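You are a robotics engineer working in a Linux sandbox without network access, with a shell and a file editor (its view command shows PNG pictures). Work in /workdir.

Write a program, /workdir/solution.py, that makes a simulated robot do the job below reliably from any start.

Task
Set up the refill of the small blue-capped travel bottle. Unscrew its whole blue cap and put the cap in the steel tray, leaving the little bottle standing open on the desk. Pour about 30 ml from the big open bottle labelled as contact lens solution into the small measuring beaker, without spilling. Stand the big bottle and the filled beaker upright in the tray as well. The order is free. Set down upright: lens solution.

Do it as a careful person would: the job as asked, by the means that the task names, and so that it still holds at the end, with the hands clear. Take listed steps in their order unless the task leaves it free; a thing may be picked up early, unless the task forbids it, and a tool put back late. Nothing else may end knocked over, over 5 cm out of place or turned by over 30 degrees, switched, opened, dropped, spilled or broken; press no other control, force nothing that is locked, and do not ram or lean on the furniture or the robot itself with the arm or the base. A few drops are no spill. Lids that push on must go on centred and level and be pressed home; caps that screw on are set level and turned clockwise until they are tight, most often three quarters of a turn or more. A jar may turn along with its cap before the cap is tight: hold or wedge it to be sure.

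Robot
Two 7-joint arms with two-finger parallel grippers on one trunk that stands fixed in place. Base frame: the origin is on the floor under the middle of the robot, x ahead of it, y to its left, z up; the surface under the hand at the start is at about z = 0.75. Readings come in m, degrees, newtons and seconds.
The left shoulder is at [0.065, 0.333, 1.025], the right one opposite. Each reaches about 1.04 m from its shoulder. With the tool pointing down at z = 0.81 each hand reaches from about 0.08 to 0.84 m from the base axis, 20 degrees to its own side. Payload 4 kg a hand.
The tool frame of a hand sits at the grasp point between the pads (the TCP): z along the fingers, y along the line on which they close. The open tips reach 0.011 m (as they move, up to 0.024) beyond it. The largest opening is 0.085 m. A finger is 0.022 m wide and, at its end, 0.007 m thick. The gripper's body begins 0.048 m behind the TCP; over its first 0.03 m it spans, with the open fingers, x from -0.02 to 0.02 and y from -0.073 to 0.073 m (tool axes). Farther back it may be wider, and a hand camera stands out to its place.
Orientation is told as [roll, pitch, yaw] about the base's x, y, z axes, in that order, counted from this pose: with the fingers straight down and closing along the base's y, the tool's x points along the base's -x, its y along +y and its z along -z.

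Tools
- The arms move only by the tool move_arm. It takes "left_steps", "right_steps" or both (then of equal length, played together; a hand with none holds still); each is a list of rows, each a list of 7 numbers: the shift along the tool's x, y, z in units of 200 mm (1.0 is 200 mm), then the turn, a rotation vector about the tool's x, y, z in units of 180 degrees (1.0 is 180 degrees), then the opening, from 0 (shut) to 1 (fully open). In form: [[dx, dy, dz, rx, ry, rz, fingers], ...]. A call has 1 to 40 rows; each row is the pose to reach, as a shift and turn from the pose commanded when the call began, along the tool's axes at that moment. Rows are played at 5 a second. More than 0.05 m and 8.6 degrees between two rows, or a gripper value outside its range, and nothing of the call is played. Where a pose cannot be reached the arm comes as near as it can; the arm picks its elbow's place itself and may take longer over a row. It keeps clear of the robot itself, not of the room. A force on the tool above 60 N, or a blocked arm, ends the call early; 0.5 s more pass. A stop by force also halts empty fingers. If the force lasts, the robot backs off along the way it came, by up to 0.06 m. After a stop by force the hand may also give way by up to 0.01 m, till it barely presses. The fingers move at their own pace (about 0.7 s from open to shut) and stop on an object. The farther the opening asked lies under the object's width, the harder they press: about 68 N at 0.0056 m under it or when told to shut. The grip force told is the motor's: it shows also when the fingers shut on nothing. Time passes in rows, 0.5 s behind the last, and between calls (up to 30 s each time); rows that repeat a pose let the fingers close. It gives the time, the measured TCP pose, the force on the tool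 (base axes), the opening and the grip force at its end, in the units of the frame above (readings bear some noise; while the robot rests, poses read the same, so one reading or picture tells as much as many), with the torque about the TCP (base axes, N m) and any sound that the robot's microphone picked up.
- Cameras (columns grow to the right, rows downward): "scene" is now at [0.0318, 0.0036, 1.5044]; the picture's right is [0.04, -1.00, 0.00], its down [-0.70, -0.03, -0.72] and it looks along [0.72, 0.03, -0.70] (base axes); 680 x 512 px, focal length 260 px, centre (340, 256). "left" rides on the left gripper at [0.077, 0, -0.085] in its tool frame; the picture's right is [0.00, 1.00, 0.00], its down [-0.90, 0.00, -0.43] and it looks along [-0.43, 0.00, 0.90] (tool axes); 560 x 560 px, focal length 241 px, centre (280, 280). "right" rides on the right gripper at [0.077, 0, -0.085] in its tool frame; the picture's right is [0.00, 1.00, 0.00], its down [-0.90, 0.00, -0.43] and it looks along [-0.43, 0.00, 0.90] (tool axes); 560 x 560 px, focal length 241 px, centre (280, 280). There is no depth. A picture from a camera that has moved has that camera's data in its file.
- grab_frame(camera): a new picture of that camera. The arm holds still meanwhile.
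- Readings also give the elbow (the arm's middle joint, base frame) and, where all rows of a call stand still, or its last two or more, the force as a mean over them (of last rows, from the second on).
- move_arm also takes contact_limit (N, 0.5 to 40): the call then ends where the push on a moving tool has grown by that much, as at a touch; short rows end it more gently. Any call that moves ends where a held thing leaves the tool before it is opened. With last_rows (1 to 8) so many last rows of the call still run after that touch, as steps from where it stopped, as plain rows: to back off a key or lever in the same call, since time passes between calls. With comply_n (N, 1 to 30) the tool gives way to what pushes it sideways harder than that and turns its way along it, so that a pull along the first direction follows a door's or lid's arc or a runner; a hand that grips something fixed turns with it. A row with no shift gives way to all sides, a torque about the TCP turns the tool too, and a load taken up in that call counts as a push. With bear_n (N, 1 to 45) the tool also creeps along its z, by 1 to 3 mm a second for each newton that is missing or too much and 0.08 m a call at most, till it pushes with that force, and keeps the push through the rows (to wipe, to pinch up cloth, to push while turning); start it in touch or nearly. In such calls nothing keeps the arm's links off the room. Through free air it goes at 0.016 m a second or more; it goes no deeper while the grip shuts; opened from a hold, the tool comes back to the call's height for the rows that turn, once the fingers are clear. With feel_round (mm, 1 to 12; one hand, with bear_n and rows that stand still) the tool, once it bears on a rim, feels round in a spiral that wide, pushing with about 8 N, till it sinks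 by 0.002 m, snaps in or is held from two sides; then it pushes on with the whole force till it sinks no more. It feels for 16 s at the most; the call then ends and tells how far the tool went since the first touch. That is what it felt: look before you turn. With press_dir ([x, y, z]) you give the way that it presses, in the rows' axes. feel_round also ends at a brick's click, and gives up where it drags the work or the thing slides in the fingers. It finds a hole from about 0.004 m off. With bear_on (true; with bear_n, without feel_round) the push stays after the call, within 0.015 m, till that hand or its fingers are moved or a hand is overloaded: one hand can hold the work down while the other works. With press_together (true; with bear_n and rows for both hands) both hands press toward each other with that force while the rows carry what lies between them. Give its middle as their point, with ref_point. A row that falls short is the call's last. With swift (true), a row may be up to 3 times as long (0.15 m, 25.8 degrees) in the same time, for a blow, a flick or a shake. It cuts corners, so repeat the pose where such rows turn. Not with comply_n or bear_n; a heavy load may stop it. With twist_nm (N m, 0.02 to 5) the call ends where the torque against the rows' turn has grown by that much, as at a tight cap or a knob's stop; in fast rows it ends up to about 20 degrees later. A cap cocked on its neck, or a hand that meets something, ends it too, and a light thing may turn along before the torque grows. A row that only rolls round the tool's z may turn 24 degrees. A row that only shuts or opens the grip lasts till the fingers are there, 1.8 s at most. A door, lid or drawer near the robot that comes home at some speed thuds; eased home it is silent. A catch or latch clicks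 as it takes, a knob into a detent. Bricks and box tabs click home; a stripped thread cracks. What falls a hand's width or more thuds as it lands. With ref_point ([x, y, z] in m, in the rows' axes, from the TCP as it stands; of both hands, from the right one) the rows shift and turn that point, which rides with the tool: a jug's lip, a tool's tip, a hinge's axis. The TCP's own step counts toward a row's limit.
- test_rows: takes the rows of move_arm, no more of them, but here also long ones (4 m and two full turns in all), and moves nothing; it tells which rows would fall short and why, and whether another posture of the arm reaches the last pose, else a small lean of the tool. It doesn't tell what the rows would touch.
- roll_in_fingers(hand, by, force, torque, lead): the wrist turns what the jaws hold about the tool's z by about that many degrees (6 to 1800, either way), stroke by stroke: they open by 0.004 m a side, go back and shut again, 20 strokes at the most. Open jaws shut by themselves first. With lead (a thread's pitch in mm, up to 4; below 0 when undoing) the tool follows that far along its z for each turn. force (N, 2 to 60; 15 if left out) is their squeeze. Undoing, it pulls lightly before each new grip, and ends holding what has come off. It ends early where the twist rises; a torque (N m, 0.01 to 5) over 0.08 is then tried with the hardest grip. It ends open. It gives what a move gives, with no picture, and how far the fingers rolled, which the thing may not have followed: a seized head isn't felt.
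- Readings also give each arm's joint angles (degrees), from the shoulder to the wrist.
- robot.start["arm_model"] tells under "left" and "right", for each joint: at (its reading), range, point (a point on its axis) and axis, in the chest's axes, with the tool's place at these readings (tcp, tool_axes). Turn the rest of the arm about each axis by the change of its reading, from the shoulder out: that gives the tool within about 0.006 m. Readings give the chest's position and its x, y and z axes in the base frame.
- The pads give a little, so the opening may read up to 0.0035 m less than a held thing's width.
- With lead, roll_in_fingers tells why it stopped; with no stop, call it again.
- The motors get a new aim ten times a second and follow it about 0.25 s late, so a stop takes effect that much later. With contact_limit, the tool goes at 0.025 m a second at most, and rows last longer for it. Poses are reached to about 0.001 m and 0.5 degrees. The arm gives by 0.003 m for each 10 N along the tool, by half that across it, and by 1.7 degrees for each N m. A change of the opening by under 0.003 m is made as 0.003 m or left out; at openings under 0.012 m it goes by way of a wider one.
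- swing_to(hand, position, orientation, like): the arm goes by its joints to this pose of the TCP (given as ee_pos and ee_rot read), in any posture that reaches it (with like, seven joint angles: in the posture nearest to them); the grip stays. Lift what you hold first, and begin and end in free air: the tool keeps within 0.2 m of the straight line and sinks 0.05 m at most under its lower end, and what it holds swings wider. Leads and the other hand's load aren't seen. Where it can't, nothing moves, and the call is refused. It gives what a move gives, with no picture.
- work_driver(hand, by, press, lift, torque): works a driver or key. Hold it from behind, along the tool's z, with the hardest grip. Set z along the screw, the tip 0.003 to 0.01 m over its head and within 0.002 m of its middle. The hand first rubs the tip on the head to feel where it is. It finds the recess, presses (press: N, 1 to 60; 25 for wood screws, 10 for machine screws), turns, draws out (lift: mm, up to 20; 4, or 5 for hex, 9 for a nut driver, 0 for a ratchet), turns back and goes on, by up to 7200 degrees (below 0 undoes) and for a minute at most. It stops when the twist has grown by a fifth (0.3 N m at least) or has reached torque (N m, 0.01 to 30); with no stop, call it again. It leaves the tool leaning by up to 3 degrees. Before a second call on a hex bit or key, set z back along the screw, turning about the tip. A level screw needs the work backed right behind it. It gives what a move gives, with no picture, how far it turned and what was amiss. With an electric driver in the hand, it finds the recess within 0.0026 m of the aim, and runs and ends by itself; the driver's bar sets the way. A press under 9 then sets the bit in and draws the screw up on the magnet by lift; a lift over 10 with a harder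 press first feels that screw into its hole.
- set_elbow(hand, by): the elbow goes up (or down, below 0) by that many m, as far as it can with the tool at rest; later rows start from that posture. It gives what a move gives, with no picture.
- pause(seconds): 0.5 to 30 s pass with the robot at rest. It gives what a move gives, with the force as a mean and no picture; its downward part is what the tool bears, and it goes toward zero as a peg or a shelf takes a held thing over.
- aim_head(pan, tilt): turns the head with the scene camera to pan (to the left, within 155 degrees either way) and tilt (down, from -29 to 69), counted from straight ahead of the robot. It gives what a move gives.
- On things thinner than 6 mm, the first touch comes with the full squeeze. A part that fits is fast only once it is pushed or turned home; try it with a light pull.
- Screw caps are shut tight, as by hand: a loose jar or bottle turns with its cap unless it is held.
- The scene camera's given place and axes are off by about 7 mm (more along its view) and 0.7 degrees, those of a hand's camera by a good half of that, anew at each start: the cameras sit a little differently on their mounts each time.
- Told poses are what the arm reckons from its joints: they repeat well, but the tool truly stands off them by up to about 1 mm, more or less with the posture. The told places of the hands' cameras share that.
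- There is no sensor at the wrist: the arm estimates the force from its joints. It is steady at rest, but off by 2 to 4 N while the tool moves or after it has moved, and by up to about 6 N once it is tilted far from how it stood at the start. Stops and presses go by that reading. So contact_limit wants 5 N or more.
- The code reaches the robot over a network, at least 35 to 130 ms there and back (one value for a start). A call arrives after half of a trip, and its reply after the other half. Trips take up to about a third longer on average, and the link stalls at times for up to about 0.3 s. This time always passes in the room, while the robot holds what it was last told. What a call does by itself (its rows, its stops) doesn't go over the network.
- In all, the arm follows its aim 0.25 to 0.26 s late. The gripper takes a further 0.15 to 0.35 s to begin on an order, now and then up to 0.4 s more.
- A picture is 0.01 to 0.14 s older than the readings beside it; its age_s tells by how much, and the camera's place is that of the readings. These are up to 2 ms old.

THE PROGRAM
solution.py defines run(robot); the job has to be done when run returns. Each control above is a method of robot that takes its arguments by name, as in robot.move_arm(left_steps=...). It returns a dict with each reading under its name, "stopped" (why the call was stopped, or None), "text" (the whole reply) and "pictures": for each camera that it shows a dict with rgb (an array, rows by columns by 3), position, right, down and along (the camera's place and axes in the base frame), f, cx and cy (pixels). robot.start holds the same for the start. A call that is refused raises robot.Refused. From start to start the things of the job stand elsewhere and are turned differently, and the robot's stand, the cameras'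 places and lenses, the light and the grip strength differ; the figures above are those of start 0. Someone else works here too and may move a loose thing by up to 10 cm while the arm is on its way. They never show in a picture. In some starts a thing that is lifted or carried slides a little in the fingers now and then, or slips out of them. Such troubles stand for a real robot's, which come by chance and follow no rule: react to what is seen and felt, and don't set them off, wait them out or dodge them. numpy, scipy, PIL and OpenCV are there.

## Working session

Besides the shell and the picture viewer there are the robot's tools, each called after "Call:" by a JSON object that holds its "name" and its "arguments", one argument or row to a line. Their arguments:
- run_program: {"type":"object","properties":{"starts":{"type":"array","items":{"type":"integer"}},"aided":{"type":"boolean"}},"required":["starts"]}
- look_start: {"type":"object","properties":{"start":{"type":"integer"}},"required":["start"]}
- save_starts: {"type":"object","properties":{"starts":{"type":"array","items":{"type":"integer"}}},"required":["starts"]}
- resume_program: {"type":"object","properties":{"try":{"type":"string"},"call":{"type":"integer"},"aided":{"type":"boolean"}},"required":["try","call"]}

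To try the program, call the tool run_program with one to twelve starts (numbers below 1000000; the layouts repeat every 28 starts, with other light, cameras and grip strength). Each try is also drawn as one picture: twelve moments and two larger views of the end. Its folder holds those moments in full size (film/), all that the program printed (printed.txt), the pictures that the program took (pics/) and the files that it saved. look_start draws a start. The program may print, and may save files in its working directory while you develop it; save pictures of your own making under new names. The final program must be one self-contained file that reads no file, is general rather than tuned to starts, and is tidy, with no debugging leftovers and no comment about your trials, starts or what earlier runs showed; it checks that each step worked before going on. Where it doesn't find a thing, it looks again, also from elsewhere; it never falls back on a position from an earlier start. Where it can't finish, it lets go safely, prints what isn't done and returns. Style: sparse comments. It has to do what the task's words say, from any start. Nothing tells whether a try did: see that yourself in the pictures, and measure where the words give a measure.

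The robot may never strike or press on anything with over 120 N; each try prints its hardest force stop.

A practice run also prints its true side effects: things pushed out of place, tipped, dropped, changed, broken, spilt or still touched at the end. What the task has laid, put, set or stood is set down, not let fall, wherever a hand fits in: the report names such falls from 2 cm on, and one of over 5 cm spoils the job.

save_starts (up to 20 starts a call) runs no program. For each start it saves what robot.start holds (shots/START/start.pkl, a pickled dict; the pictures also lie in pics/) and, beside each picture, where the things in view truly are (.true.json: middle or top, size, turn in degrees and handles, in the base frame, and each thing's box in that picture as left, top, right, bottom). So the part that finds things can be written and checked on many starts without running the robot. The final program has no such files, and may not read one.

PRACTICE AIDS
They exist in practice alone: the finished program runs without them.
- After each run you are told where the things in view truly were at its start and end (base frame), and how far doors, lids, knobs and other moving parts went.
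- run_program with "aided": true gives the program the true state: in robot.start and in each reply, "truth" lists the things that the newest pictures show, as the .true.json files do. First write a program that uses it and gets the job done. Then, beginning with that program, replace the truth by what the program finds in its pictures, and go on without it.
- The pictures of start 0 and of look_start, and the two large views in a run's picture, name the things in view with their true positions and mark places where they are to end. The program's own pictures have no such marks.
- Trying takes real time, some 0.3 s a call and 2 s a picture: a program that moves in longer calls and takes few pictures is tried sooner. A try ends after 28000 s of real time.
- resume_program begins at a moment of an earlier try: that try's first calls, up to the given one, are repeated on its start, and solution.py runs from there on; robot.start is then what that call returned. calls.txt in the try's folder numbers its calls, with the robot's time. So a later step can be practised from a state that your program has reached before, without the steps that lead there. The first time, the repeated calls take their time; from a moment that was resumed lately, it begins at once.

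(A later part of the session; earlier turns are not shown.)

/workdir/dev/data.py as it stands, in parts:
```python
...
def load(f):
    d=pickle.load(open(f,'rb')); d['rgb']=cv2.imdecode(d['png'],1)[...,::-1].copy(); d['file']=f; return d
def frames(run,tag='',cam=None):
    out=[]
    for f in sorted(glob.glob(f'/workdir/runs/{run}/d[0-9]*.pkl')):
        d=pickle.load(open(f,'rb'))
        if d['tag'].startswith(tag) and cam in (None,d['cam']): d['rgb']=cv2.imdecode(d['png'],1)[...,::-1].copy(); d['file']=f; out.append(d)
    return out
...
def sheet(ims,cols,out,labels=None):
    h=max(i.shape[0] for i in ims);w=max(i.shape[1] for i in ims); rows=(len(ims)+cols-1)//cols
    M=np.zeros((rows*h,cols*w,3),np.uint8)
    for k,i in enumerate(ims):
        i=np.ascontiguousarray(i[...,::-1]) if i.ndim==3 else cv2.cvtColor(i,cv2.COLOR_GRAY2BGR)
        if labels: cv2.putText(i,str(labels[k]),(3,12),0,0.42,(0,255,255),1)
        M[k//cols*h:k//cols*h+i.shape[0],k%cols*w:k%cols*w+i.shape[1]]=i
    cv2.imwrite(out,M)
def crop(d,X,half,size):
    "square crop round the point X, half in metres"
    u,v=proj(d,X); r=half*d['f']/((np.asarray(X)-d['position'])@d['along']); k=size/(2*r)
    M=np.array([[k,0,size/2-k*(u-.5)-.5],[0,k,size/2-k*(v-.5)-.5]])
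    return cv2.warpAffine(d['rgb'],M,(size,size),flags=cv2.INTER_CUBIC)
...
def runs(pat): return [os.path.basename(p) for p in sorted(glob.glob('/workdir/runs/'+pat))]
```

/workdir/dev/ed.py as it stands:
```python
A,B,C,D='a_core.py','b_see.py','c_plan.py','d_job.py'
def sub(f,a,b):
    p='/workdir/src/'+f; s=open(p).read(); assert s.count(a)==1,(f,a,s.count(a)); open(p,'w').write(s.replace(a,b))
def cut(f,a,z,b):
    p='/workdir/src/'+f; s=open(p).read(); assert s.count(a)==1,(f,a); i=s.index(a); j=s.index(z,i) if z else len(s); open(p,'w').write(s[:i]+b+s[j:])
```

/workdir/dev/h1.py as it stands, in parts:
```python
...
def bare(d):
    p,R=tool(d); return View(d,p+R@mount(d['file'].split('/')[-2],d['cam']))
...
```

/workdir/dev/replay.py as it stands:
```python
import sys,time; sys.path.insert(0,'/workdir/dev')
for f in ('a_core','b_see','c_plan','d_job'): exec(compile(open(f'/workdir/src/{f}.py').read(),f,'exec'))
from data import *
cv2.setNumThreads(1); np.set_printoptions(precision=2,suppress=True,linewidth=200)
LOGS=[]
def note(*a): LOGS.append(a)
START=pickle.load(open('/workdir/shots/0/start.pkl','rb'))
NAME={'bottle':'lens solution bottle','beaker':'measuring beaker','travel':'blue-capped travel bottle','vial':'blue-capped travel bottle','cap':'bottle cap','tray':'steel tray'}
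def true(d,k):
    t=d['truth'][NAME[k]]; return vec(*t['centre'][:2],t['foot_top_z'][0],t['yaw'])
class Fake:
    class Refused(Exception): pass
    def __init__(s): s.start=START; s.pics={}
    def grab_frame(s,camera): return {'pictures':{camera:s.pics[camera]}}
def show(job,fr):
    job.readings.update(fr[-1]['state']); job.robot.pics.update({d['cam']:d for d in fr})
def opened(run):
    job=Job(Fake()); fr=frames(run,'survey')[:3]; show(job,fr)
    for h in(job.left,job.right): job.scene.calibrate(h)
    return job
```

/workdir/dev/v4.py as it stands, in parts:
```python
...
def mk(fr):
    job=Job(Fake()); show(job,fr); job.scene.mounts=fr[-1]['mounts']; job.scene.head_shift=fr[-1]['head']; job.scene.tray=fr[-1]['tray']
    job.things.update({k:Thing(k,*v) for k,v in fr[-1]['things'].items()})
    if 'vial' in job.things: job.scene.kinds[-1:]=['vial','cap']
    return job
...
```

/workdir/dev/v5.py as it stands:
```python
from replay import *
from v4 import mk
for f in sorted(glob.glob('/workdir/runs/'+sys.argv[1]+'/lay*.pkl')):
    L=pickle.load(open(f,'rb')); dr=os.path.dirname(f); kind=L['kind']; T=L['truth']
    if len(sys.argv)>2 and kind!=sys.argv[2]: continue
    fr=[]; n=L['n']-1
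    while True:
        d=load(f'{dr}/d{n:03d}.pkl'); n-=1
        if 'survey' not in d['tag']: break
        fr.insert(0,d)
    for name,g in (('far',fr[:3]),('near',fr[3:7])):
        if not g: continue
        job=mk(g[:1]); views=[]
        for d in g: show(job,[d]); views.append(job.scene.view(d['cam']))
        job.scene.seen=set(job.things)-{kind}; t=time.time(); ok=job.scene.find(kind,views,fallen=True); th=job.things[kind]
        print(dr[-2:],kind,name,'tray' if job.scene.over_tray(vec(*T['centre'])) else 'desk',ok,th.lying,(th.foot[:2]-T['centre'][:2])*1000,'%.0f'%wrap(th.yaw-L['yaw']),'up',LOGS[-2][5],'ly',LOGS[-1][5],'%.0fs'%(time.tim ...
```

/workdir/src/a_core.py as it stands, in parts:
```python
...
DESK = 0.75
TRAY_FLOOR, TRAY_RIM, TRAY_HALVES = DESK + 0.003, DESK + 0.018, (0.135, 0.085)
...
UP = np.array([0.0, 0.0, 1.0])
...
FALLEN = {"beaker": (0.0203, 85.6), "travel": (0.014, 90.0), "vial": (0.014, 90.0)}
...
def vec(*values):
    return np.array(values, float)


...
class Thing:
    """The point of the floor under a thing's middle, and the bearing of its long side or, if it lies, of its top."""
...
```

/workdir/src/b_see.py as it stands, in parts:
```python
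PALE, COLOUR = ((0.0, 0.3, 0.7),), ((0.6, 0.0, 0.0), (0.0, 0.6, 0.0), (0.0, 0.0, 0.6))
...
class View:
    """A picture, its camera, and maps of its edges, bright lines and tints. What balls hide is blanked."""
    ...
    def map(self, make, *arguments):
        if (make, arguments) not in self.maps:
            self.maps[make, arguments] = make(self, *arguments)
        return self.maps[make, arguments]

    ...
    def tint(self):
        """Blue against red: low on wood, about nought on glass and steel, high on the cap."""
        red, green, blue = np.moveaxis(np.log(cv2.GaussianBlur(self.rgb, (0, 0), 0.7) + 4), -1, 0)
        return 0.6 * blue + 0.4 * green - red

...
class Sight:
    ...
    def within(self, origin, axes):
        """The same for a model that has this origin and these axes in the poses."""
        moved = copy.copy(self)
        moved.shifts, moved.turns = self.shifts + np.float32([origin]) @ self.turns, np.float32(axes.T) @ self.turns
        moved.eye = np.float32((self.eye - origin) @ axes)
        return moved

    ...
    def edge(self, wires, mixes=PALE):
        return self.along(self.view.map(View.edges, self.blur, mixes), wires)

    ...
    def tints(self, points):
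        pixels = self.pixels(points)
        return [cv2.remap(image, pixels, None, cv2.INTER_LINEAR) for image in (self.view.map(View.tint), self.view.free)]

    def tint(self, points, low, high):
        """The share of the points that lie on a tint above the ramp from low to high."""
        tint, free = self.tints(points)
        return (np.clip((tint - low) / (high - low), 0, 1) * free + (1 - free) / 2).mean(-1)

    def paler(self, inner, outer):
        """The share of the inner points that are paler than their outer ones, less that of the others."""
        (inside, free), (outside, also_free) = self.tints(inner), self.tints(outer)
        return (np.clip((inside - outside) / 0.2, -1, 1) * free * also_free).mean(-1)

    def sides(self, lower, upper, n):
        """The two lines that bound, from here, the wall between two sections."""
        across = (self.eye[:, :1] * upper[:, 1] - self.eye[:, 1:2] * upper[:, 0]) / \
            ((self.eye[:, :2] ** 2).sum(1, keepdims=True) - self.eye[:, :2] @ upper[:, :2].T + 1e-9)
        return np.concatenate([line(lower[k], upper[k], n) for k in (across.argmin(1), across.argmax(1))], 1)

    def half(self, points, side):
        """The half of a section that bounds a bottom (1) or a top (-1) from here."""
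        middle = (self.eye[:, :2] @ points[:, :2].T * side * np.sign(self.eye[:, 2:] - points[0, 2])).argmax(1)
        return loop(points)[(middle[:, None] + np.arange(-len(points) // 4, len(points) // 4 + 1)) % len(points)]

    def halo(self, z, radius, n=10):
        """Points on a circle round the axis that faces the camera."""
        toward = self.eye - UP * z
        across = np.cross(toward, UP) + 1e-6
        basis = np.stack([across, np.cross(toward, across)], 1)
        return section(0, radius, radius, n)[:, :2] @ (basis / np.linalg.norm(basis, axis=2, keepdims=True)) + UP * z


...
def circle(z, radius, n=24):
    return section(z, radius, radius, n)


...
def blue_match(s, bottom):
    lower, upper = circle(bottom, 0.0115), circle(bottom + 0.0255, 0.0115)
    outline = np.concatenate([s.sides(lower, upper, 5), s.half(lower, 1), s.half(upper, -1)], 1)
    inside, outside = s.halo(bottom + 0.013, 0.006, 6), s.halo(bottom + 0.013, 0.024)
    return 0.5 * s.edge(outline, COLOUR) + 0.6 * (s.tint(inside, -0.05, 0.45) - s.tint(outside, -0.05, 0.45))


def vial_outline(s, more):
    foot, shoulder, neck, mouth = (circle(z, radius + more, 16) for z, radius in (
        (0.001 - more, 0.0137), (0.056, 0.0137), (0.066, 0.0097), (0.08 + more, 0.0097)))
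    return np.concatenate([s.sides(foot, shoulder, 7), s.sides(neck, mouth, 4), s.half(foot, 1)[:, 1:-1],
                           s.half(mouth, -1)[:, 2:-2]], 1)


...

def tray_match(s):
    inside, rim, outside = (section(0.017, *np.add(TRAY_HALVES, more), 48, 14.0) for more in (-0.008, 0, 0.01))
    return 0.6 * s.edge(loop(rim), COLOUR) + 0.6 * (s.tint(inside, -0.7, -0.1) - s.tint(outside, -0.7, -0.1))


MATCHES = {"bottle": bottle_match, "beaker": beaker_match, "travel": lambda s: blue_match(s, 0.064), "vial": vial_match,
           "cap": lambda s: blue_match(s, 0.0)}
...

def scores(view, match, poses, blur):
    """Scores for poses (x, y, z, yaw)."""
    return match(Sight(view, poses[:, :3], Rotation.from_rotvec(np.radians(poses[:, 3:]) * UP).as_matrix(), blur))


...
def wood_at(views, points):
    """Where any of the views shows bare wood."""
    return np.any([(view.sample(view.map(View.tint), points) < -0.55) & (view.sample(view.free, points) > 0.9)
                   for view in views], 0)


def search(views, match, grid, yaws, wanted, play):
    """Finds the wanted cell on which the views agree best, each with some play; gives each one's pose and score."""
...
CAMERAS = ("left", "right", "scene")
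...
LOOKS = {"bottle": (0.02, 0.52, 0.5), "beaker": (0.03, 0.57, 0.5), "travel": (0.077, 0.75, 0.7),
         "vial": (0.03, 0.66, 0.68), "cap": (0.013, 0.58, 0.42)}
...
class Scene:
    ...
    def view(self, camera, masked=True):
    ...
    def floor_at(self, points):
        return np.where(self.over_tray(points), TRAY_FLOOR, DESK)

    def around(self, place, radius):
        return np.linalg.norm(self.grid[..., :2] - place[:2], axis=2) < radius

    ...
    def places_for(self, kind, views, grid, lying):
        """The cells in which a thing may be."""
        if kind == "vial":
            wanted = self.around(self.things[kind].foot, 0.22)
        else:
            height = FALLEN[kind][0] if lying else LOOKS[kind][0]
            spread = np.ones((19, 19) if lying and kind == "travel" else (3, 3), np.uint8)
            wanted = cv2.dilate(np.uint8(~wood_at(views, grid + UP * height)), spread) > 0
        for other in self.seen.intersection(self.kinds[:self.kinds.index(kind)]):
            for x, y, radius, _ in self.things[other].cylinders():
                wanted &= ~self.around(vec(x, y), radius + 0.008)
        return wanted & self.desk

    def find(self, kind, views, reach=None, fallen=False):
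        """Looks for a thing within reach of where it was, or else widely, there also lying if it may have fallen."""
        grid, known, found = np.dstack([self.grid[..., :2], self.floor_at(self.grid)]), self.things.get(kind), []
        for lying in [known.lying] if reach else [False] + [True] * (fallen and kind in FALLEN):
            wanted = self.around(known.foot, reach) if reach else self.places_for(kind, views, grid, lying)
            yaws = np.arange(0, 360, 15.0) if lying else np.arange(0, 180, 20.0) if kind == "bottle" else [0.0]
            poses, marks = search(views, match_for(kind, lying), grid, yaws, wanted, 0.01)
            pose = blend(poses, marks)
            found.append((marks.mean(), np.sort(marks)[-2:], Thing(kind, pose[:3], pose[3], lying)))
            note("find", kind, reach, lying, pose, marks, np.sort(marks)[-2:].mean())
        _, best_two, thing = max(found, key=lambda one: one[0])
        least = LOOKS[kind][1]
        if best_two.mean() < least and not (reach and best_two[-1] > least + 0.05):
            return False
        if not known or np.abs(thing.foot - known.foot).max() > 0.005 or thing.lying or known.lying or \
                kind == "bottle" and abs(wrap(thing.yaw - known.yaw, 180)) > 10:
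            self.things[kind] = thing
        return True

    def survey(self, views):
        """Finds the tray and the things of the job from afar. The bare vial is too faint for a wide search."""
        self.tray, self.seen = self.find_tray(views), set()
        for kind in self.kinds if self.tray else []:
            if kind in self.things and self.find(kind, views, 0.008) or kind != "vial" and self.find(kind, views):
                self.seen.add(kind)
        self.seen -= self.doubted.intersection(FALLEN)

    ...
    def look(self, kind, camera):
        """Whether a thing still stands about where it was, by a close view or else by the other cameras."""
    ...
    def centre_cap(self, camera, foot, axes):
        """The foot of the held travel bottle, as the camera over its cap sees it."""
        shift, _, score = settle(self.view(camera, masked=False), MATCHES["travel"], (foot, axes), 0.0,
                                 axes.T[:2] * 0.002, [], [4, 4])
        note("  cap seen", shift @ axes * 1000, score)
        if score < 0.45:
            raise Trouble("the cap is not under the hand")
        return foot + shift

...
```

View /workdir/v/a.png

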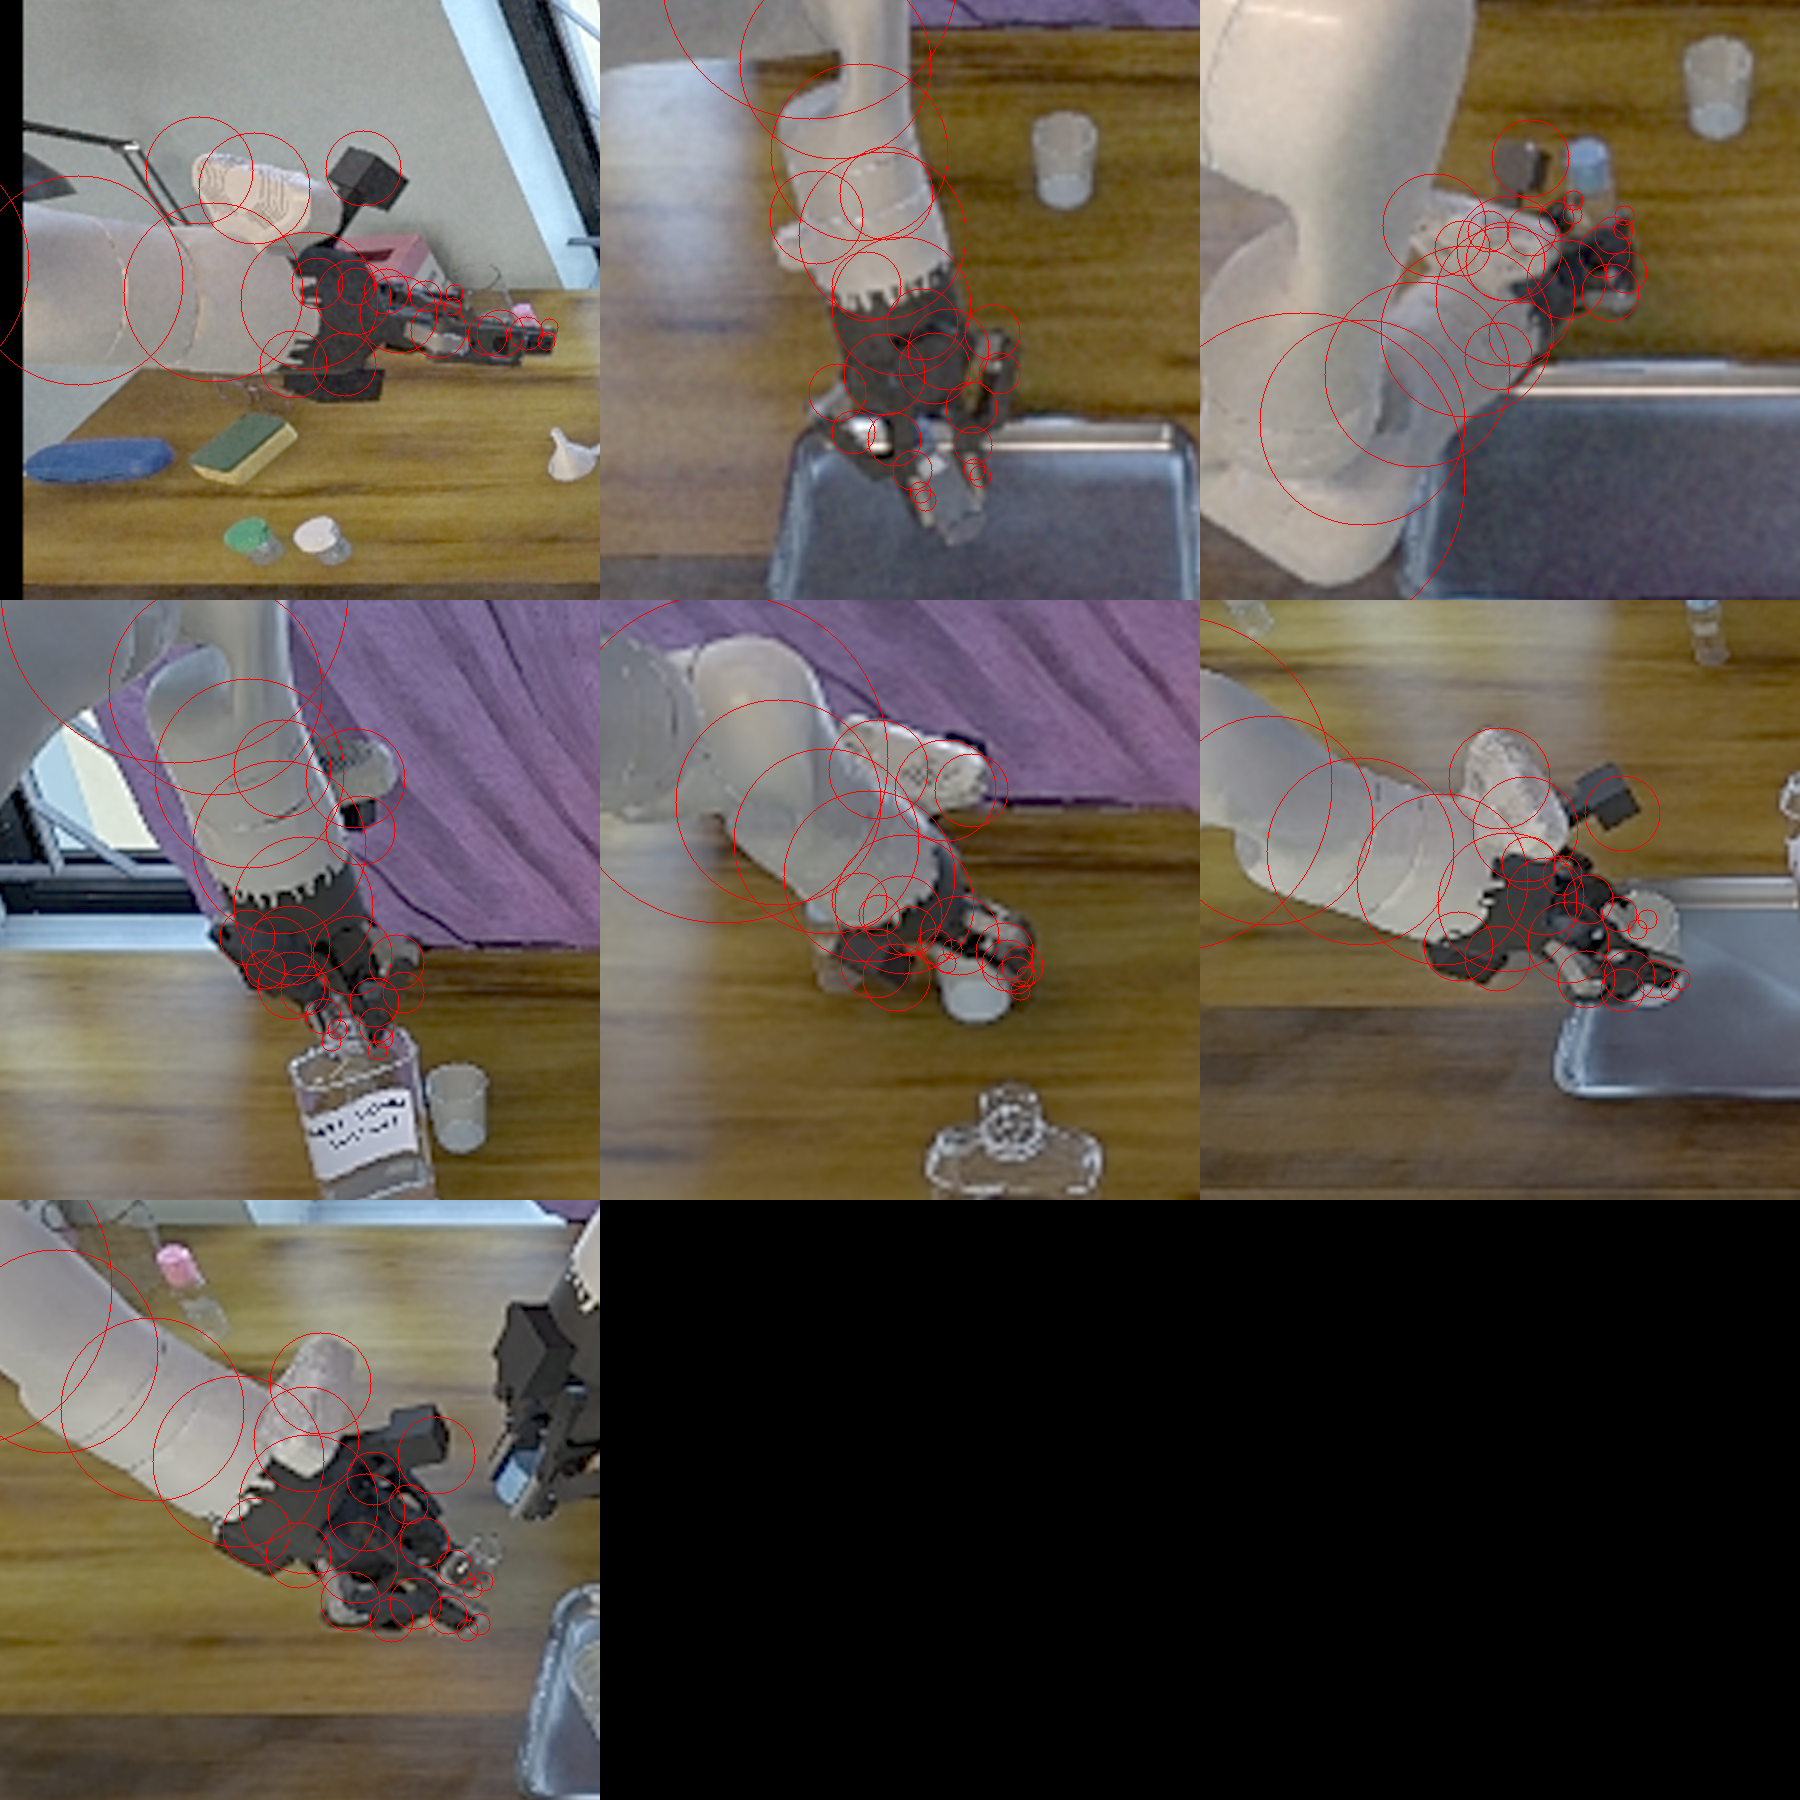

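```bash
kill -- -$(cat /tmp/bash_jobs.1000/bf84423e3716/pid); cd /workdir/dev; python3 - <<'E'
from ed import *
cut(B,'        """The cells in which a thing may be."""','        for other in self.seen.inter','''        """The cells in which a thing may be: near where it was if it lies or is faint, else off the bare wood."""
        if lying or kind == "vial":
            wanted = self.around(self.things[kind].foot, 0.2)
        else:
            wanted = cv2.dilate(np.uint8(~wood_at(views, grid + UP * LOOKS[kind][0])), None) > 0
''')
sub(B,'[False] + [True] * (fallen and kind in FALLEN)','[False] + [True] * bool(fallen and known and kind in FALLEN)')
E
python3 v5.py '016*'
```

```text
56 travel far tray False False [-38.94 -41.91] 157 up [0.57 0.45 0.18] ly [0.16 0.54 0.51] 13s
56 travel near tray False False [-38.94 -41.91] 157 up [0.72 0.68 0.56 0.15] ly [0.61 0.61 0.63 0.51] 19s
57 travel far tray False False [ 1.12 26.36] -27 up [0.6  0.46 0.18] ly [0.55 0.68 0.47] 14s
57 travel near tray False False [ 1.12 26.36] -27 up [0.13 0.54 0.64 0.54] ly [0.51 0.61 0.6  0.45] 20s
57 beaker far desk True True [ 0.82 -2.7 ] -3 up [0.34 0.2  0.28] ly [0.88 0.74 0.58] 5s
57 beaker near desk True True [-0.78 -1.71] -3 up [0.27 0.33 0.14 0.29] ly [0.98 0.85 0.96 0.56] 7s
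58 travel far desk True True [-3.58 -3.03] 0 up [0.59 0.47 0.15] ly [1.05 0.59 1.04] 14s
58 travel near desk True True [-4.08 -2.49] -0 up [0.45 0.32 0.32 0.34] ly [1.   1.01 0.99 1.03] 19s
59 travel far desk True True [0.64 0.57] -0 up [0.57 0.43 0.27] ly [1.09 0.85 1.  ] 13s
59 travel near desk True True [-2.8   2.16] 0 up [0.42 0.26 0.25 0.26] ly [1.05 0.97 0.85 1.  ] 18s
59 beaker far tray True True [-0.19  2.22] -1 up [0.2  0.36 0.27] ly [0.48 0.82 0.71] 5s
59 beaker near tray True True [-1.51 -0.39] -2 up [0.33 0.52 0.12 0.31] ly [1.   1.03 0.99 0.7 ] 7s
61 travel far tray False False [-20.75 -32.26] -138 up [0.3  0.38 0.43] ly [0.41 0.51 0.37] 14s
61 travel near tray False False [-20.75 -32.26] -138 up [0.69 0.64 0.72 0.39] ly [0.64 0.61 0.66 0.49] 20s
63 travel far desk True True [-2.79 -0.04] -1 up [0.84 0.07 0.27] ly [0.94 0.94 1.03] 16s
63 travel near desk True True [-3.3  -3.05] -1 up [0.35 0.25 0.28 0.24] ly [0.87 0.98 0.97 1.02] 27s
63 beaker far tray True True [-4.85  3.27] 1 up [0.38 0.26 0.28] ly [0.27 0.73 0.63] 8s
63 beaker near tray True True [-1.86  0.49] -0 up [0.2  0.27 0.37 0.33] ly [0.81 0.95 0.87 0.63] 11s
```

```bash
cd /workdir/dev; cat > v6.py <<'E'
from replay import *
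from v4 import mk
ims=[]
def add(d,X,half=0.06):
    job=mk([d]); v=job.scene.view(d['cam']); t=v.map(View.tint); a=crop(d,X,half,230); e=dict(d,rgb=np.dstack([np.clip((t+0.5)*150,0,255)]*3).astype(np.uint8))
    ims.append(np.hstack([a,crop(e,X,half,230)]))
for r in ('016_start56','016_start57','016_start61'):
    L=pickle.load(open(sorted(glob.glob(f'../runs/{r}/lay*.pkl'))[0],'rb'))
    for n in range(L['n']-4,L['n']): add(load(f'../runs/{r}/d{n:03d}.pkl'),L['truth']['centre'])
for r in runs('015*')[:8]:
    for d in frames(r,'look lay_cap')+frames(r,'survey')[-2:-1]: add(d,d['truth']['bottle cap']['centre'],0.04)
sheet(ims,4,'/workdir/v/a.png')
E
python3 v6.py
```

```text
(no output)
```

View /workdir/v/a.png

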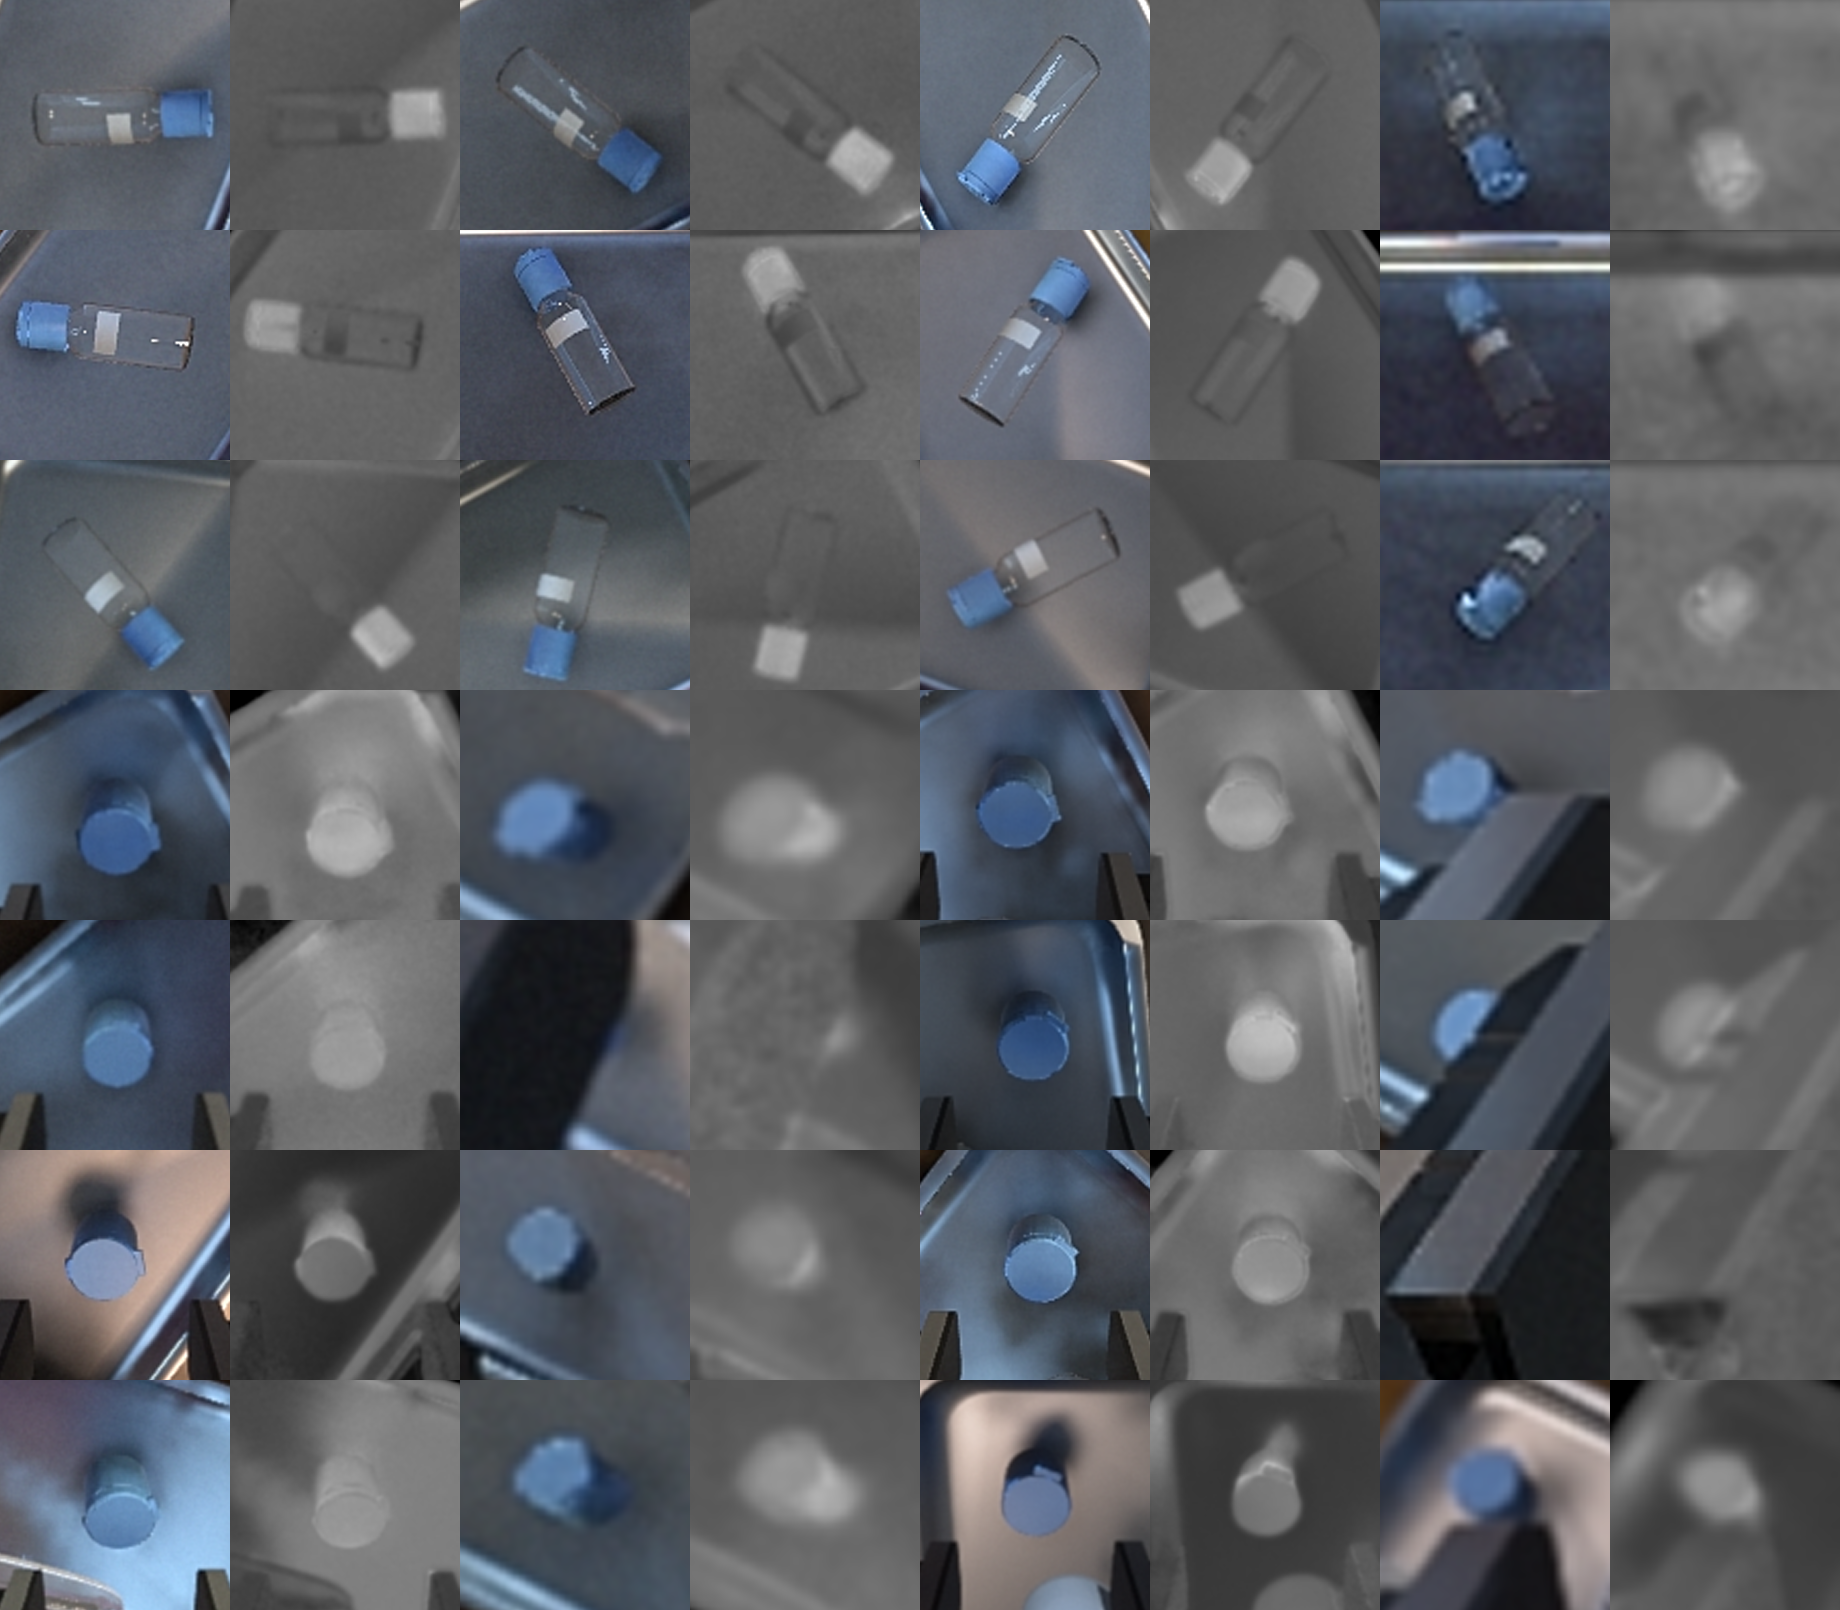

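```bash
cd /workdir/dev; python3 - <<'E'
from ed import *
cut(B,'    def paler(self','    def sides(self','''    def paler(self, inner, outer):
        """The share of the inner points that are nearer to grey than their outer ones, less that of the others."""
        (inside, free), (outside, also_free) = self.tints(inner), self.tints(outer)
        return (np.clip((outside - inside) * outside / (0.17 * outside ** 2 + 0.008), -1, 1) * free * also_free).mean(-1)

    def bluer(self, inner, outer):
        """The share of the outer points that the inner ones outdo in blue, if these are blue at all."""
        (inside, free), (outside, also_free) = self.tints(inner), self.tints(outer)
        inside = inside.mean(-1, keepdims=True)
        share = (np.clip((inside - outside) / 0.25, 0, 1) * also_free + (1 - also_free) / 2).mean(-1)
        return share * np.clip((inside[:, 0] + 0.05) / 0.5, 0, 1) * free.mean(-1)

''')
sub(B,'0.6 * (s.tint(inside, -0.05, 0.45) - s.tint(outside, -0.05, 0.45))','0.6 * s.bluer(inside, outside)')
E
cat > v7.py <<'E'
from replay import *
from v4 import mk
def old_blue(s,bottom):
    lower, upper = circle(bottom, 0.0115), circle(bottom + 0.0255, 0.0115)
    outline = np.concatenate([s.sides(lower, upper, 5), s.half(lower, 1), s.half(upper, -1)], 1)
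    inside, outside = s.halo(bottom + 0.013, 0.006, 6), s.halo(bottom + 0.013, 0.024)
    return 0.5 * s.edge(outline, COLOUR) + 0.6 * (s.tint(inside, -0.05, 0.45) - s.tint(outside, -0.05, 0.45))
def test(job,views,kind,T,match):
    S=job.scene; grid=np.dstack([S.grid[...,:2],S.floor_at(S.grid)]); job.things[kind]=Thing(kind,T)
    _,a=search(views,match,grid,[0.],S.around(T,0.008),0.01)
    S.seen=set(job.things)-{kind}; p,b=search(views,match,grid,[0.],S.places_for(kind,views,grid,False)&~S.around(T,0.035),0.01)
    return f'{kind} {a} ph {b} {p[0,:2]}'
for r in runs('015*'):
    al=frames(r,'survey'); gs=[al[k:k+3] for k in range(0,len(al),3)]
    for g in gs[:1]+gs[-1:]:
        job=mk(g); views=[job.scene.view(c) for c in CAMERAS]
        if 'vial' in job.things:
            T=vec(*true(g[-1],'cap')[:2],TRAY_FLOOR); print(r[-2:],test(job,views,'cap',T,MATCHES['cap']),'| old',test(job,views,'cap',T,lambda s:old_blue(s,0)))
            print('  ',test(job,views,'vial',vec(*true(g[-1],'vial')[:2],DESK),vial_match))
        else:
            job.scene.survey(views); T=vec(*true(g[-1],'travel')[:2],DESK); print(r[-2:],test(job,views,'travel',T,MATCHES['travel']),'| old',test(job,views,'travel',T,lambda s:old_blue(s,0.064)))
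    for d in frames(r,'look lay_cap'):
        job=mk([d]); job.scene.look('cap','right'); print('   close',LOGS[-1][2:])
E
python3 v7.py; python3 v5.py '016*' travel
```

```text
28 travel [1.2  1.03 1.13] ph [0.55 0.68 0.51] [1.02 0.46] | old travel [1.2  0.99 1.13] ph [0.58 0.48 0.13] [0.87 0.65]
28 cap [0.97 0.99 1.01] ph [0.38 0.62 0.38] [0.4  0.24] | old cap [0.76 0.73 0.84] ph [0.37 0.58 0.38] [0.4  0.24]
   vial [1.01 0.28 1.01] ph [0.34 0.28 0.44] [0.78 0.22]
   close (array([ 0., -0.,  0.]), 0.9637917876243591)
31 travel [1.19 1.14 1.11] ph [0.56 0.43 0.65] [1.06 0.41] | old travel [1.19 1.12 1.11] ph [0.54 0.43 0.16] [0.92 0.66]
31 cap [0.98 0.64 0.95] ph [0.32 0.63 0.5 ] [0.45 0.18] | old cap [0.75 0.54 0.85] ph [0.26 0.58 0.47] [0.45 0.18]
   vial [1.01 0.91 0.97] ph [0.27 0.38 0.53] [0.84 0.17]
   close (array([ 0., -0.,  0.]), 0.9844469428062439)
33 travel [1.09 1.16 1.14] ph [0.64 0.27 0.54] [1.02 0.46] | old travel [1.09 1.16 1.14] ph [0.3  0.39 0.37] [ 0.96 -0.42]
33 cap [1.07 0.19 1.04] ph [0.5 0.4 0.4] [ 0.4  -0.21] | old cap [0.9  0.19 0.85] ph [0.47 0.39 0.39] [ 0.4  -0.21]
   vial [1.03 1.01 1.  ] ph [0.54 0.14 0.61] [ 0.85 -0.03]
   close (array([-0.,  0.,  0.]), 0.9248785972595215)
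35 travel [1.16 1.09 1.14] ph [0.51 0.81 0.56] [1.04 0.43] | old travel [1.16 1.09 1.14] ph [0.55 0.49 0.14] [0.87 0.6 ]
35 cap [1.   0.34 0.96] ph [0.12 0.63 0.58] [0.4  0.16] | old cap [0.75 0.27 0.74] ph [0.19 0.58 0.56] [0.4  0.16]
   vial [0.97 0.82 0.97] ph [0.37 0.29 0.34] [0.79 0.15]
   close (array([-0., -0.,  0.]), 1.0381258726119995)
42 travel [1.19 1.12 0.67] ph [0.56 0.46 0.22] [0.92 0.66] | old travel [1.19 1.1  0.66] ph [0.56 0.46 0.18] [0.92 0.66]
42 cap [0.99 0.89 1.  ] ph [0.49 0.35 0.61] [ 0.51 -0.15] | old cap [0.73 0.68 0.84] ph [0.47 0.34 0.57] [ 0.51 -0.15]
   vial [1.05 1.08 0.82] ph [-0.04  0.45  0.88] [0.99 0.05]
   close (array([0., 0., 0.]), 0.8361679315567017)
46 travel [1.07 1.04 0.97] ph [0.62 0.32 0.71] [1.06 0.45] | old travel [1.03 1.01 0.95] ph [0.34 0.35 0.41] [1.06 0.45]
46 cap [0.95 0.   1.09] ph [0.   0.54 0.61] [0.36 0.11] | old cap [0.73 0.03 0.85] ph [0.33 0.47 0.37] [0.81 0.08]
   vial [0.84 0.36 0.73] ph [0.44 0.51 0.19] [0.83 0.1 ]
   close (array([-0.,  0.,  0.]), 0.9265422821044922)
48 travel [1.17 0.97 1.13] ph [0.3  0.43 0.58] [1.03 0.39] | old travel [1.17 0.94 1.13] ph [0.53 0.44 0.15] [0.92 0.65]
48 cap [0.12 0.98 0.92] ph [0.4  0.61 0.49] [0.44 0.25] | old cap [0.13 0.75 0.55] ph [0.39 0.56 0.5 ] [0.44 0.25]
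   vial [0.87 0.22 0.35] ph [0.44 0.29 0.4 ] [0.97 0.37]
   close (array([0.  , 0.01, 0.  ]), 0.6842868328094482)
50 travel [1.15 1.15 1.1 ] ph [0.51 0.75 0.54] [1.01 0.45] | old travel [1.15 1.15 1.1 ] ph [0.57 0.42 0.09] [0.86 0.65]
50 cap [0.97 0.28 0.9 ] ph [0.48 0.32 0.37] [ 0.39 -0.28] | old cap [0.72 0.32 0.74] ph [0.46 0.33 0.36] [ 0.39 -0.28]
   vial [1.06 0.99 0.99] ph [0.1  0.43 0.8 ] [ 0.8 -0.1]
   close (array([ 0., -0.,  0.]), 0.9575839042663574)
56 travel far tray False False [-38.94 -41.91] 157 up [0.57 0.86 0.57] ly [0.11 0.54 0.7 ] 21s
56 travel near tray True False [-42.79 -18.11] 157 up [0.92 0.88 0.78 0.73] ly [0.66 0.66 0.75 0.68] 26s
57 travel far tray False False [ 1.12 26.36] -27 up [0.62 0.4  0.54] ly [0.58 0.59 0.54] 24s
57 travel near tray False False [ 1.12 26.36] -27 up [0.15 0.76 0.79 0.72] ly [0.73 0.68 0.61 0.55] 30s
58 travel far desk True True [-1.91 -2.69] -1 up [0.6  0.37 0.56] ly [0.94 0.53 0.92] 26s
58 travel near desk True True [-3.88 -2.18] -0 up [0.06 0.38 0.32 0.46] ly [0.98 0.95 0.96 0.91] 32s
59 travel far desk True True [1.77 0.69] -1 up [0.62 0.35 0.53] ly [0.98 0.77 0.88] 22s
59 travel near desk True True [-2.9  2. ] 0 up [0.   0.3  0.49 0.65] ly [0.98 0.92 0.81 0.88] 27s
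61 travel far tray False False [-20.75 -32.26] -138 up [0.59 0.48 0.58] ly [0.63 0.12 0.7 ] 24s
61 travel near tray True False [-34.79  22.79] -138 up [0.87 0.87 0.82 0.66] ly [0.63 0.61 0.63 0.71] 32s
63 travel far desk True True [-2.14  0.22] -1 up [0.53 0.82 0.5 ] ly [0.86 0.88 0.88] 19s
63 travel near desk True True [-2.71 -2.29] 0 up [0.34 0.22 0.32 0.22] ly [0.87 0.89 0.93 0.88] 30s
```

```bash
cd /workdir/dev; python3 - <<'E'
from ed import *
cut(B,'def vial_outline','def tray_match','''def glass_match(s, neck):
    """The body of the little bottle, and its neck if that is bare."""
    def outline(more):
        foot, shoulder, collar, mouth = (circle(z, radius + more, 16) for z, radius in (
            (0.001 - more, 0.0137), (0.056, 0.0137), (0.066, 0.0097), (0.08 + more, 0.0097)))
        parts = [s.sides(foot, shoulder, 7), s.half(foot, 1)[:, 1:-1]]
        return np.concatenate(parts + ([s.sides(collar, mouth, 4), s.half(mouth, -1)[:, 2:-2]] if neck else []), 1)

    return 0.6 * s.edge(outline(0.0)) + 0.5 * s.paler(outline(-0.002)[:, :, 0], outline(0.003)[:, :, 0])


def travel_match(s):
    return 0.6 * lid_match(s) + 0.4 * glass_match(s, False)


''')
sub(B,'''def glass_match''','''def lid_match(s):
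    return blue_match(s, 0.064)


def glass_match''')
cut(B,'MATCHES = {"bottle": bottle_match','def scores','''MATCHES = {"bottle": bottle_match, "beaker": beaker_match, "travel": travel_match,
           "vial": lambda s: glass_match(s, True), "cap": lambda s: blue_match(s, 0.0)}
HELD_MATCHES = {"bottle": neck_match, "beaker": beaker_match, "travel": lid_match}


def match_for(kind, lying):
    model = Thing(kind, np.zeros(3), 0.0, lying)
    return lambda s: MATCHES[kind](s.within(model.bottom, model.axes))


''')
sub(B,'masked=False), MATCHES["travel"], (foot, axes)','masked=False), lid_match, (foot, axes)')
E
sed -i "s/,'| old',test(job,views,'travel',T,lambda s:old_blue(s,0.064)))/)/; s/,'| old',test(job,views,'cap',T,lambda s:old_blue(s,0)))/)/; s/,vial_match))/,MATCHES['vial']))/" v7.py; python3 v7.py | grep travel & python3 v5.py '016*' travel; wait
```

```text
56 travel far tray False False [-38.94 -41.91] 157 up [0.77 0.69 0.31] ly [0.2  0.67 0.83] 15s
56 travel near tray True True [-5.35  0.98] 1 up [0.58 0.47 0.32 0.58] ly [0.79 0.83 0.9  0.81] 19s
57 travel far tray False False [ 1.12 26.36] -27 up [0.77 0.7  0.26] ly [0.69 0.67 0.63] 16s
57 travel near tray True True [4.26 2.47] -0 up [0.34 0.49 0.42 0.49] ly [0.93 0.85 0.79 0.63] 21s
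58 travel far desk True True [-2.07 -3.14] -1 up [0.79 0.69 0.48] ly [1.11 0.58 1.08] 15s
58 travel near desk True True [-3.82 -2.39] -1 up [0.24 0.41 0.39 0.28] ly [1.12 1.11 1.09 1.07] 22s
59 travel far desk True True [1.14 0.66] -0 up [0.74 0.66 0.18] ly [1.1  0.94 1.05] 15s
59 travel near desk True True [-2.93  1.99] 0 up [0.45 0.23 0.37 0.31] ly [1.17 1.09 0.98 1.05] 21s
61 travel far tray True True [-4.01  2.53] -2 up [0.37 0.   0.54] ly [0.75 0.16 0.86] 19s
28 travel [1.13 0.81 1.09] ph [0.78 0.7  0.27] [0.87 0.65]
31 travel [1.12 1.05 1.07] ph [0.74 0.65 0.1 ] [0.92 0.66]
33 travel [1.08 0.89 1.1 ] ph [0.33 0.53 0.33] [0.85 0.68]
35 travel [1.09 1.01 1.08] ph [0.73 0.7  0.28] [0.87 0.6 ]
42 travel [1.12 1.1  0.71] ph [0.76 0.68 0.19] [0.92 0.66]
46 travel [0.96 0.83 0.87] ph [0.14 0.38 0.36] [0.7  0.29]
48 travel [1.09 0.72 0.74] ph [0.74 0.66 0.12] [0.92 0.65]
50 travel [1.13 1.07 1.02] ph [0.77 0.65 0.25] [0.86 0.65]
61 travel near tray True True [-2.21  3.63] -1 up [0.42 0.42 0.47 0.34] ly [0.76 0.75 0.78 0.85] 23s
63 travel far desk True True [-2.79  0.02] -1 up [0.76 0.67 0.33] ly [1.   1.   1.02] 19s
63 travel near desk True True [-2.89 -2.36] -0 up [0.29 0.4  0.25 0.26] ly [0.96 1.11 1.09 1.  ] 23s
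```

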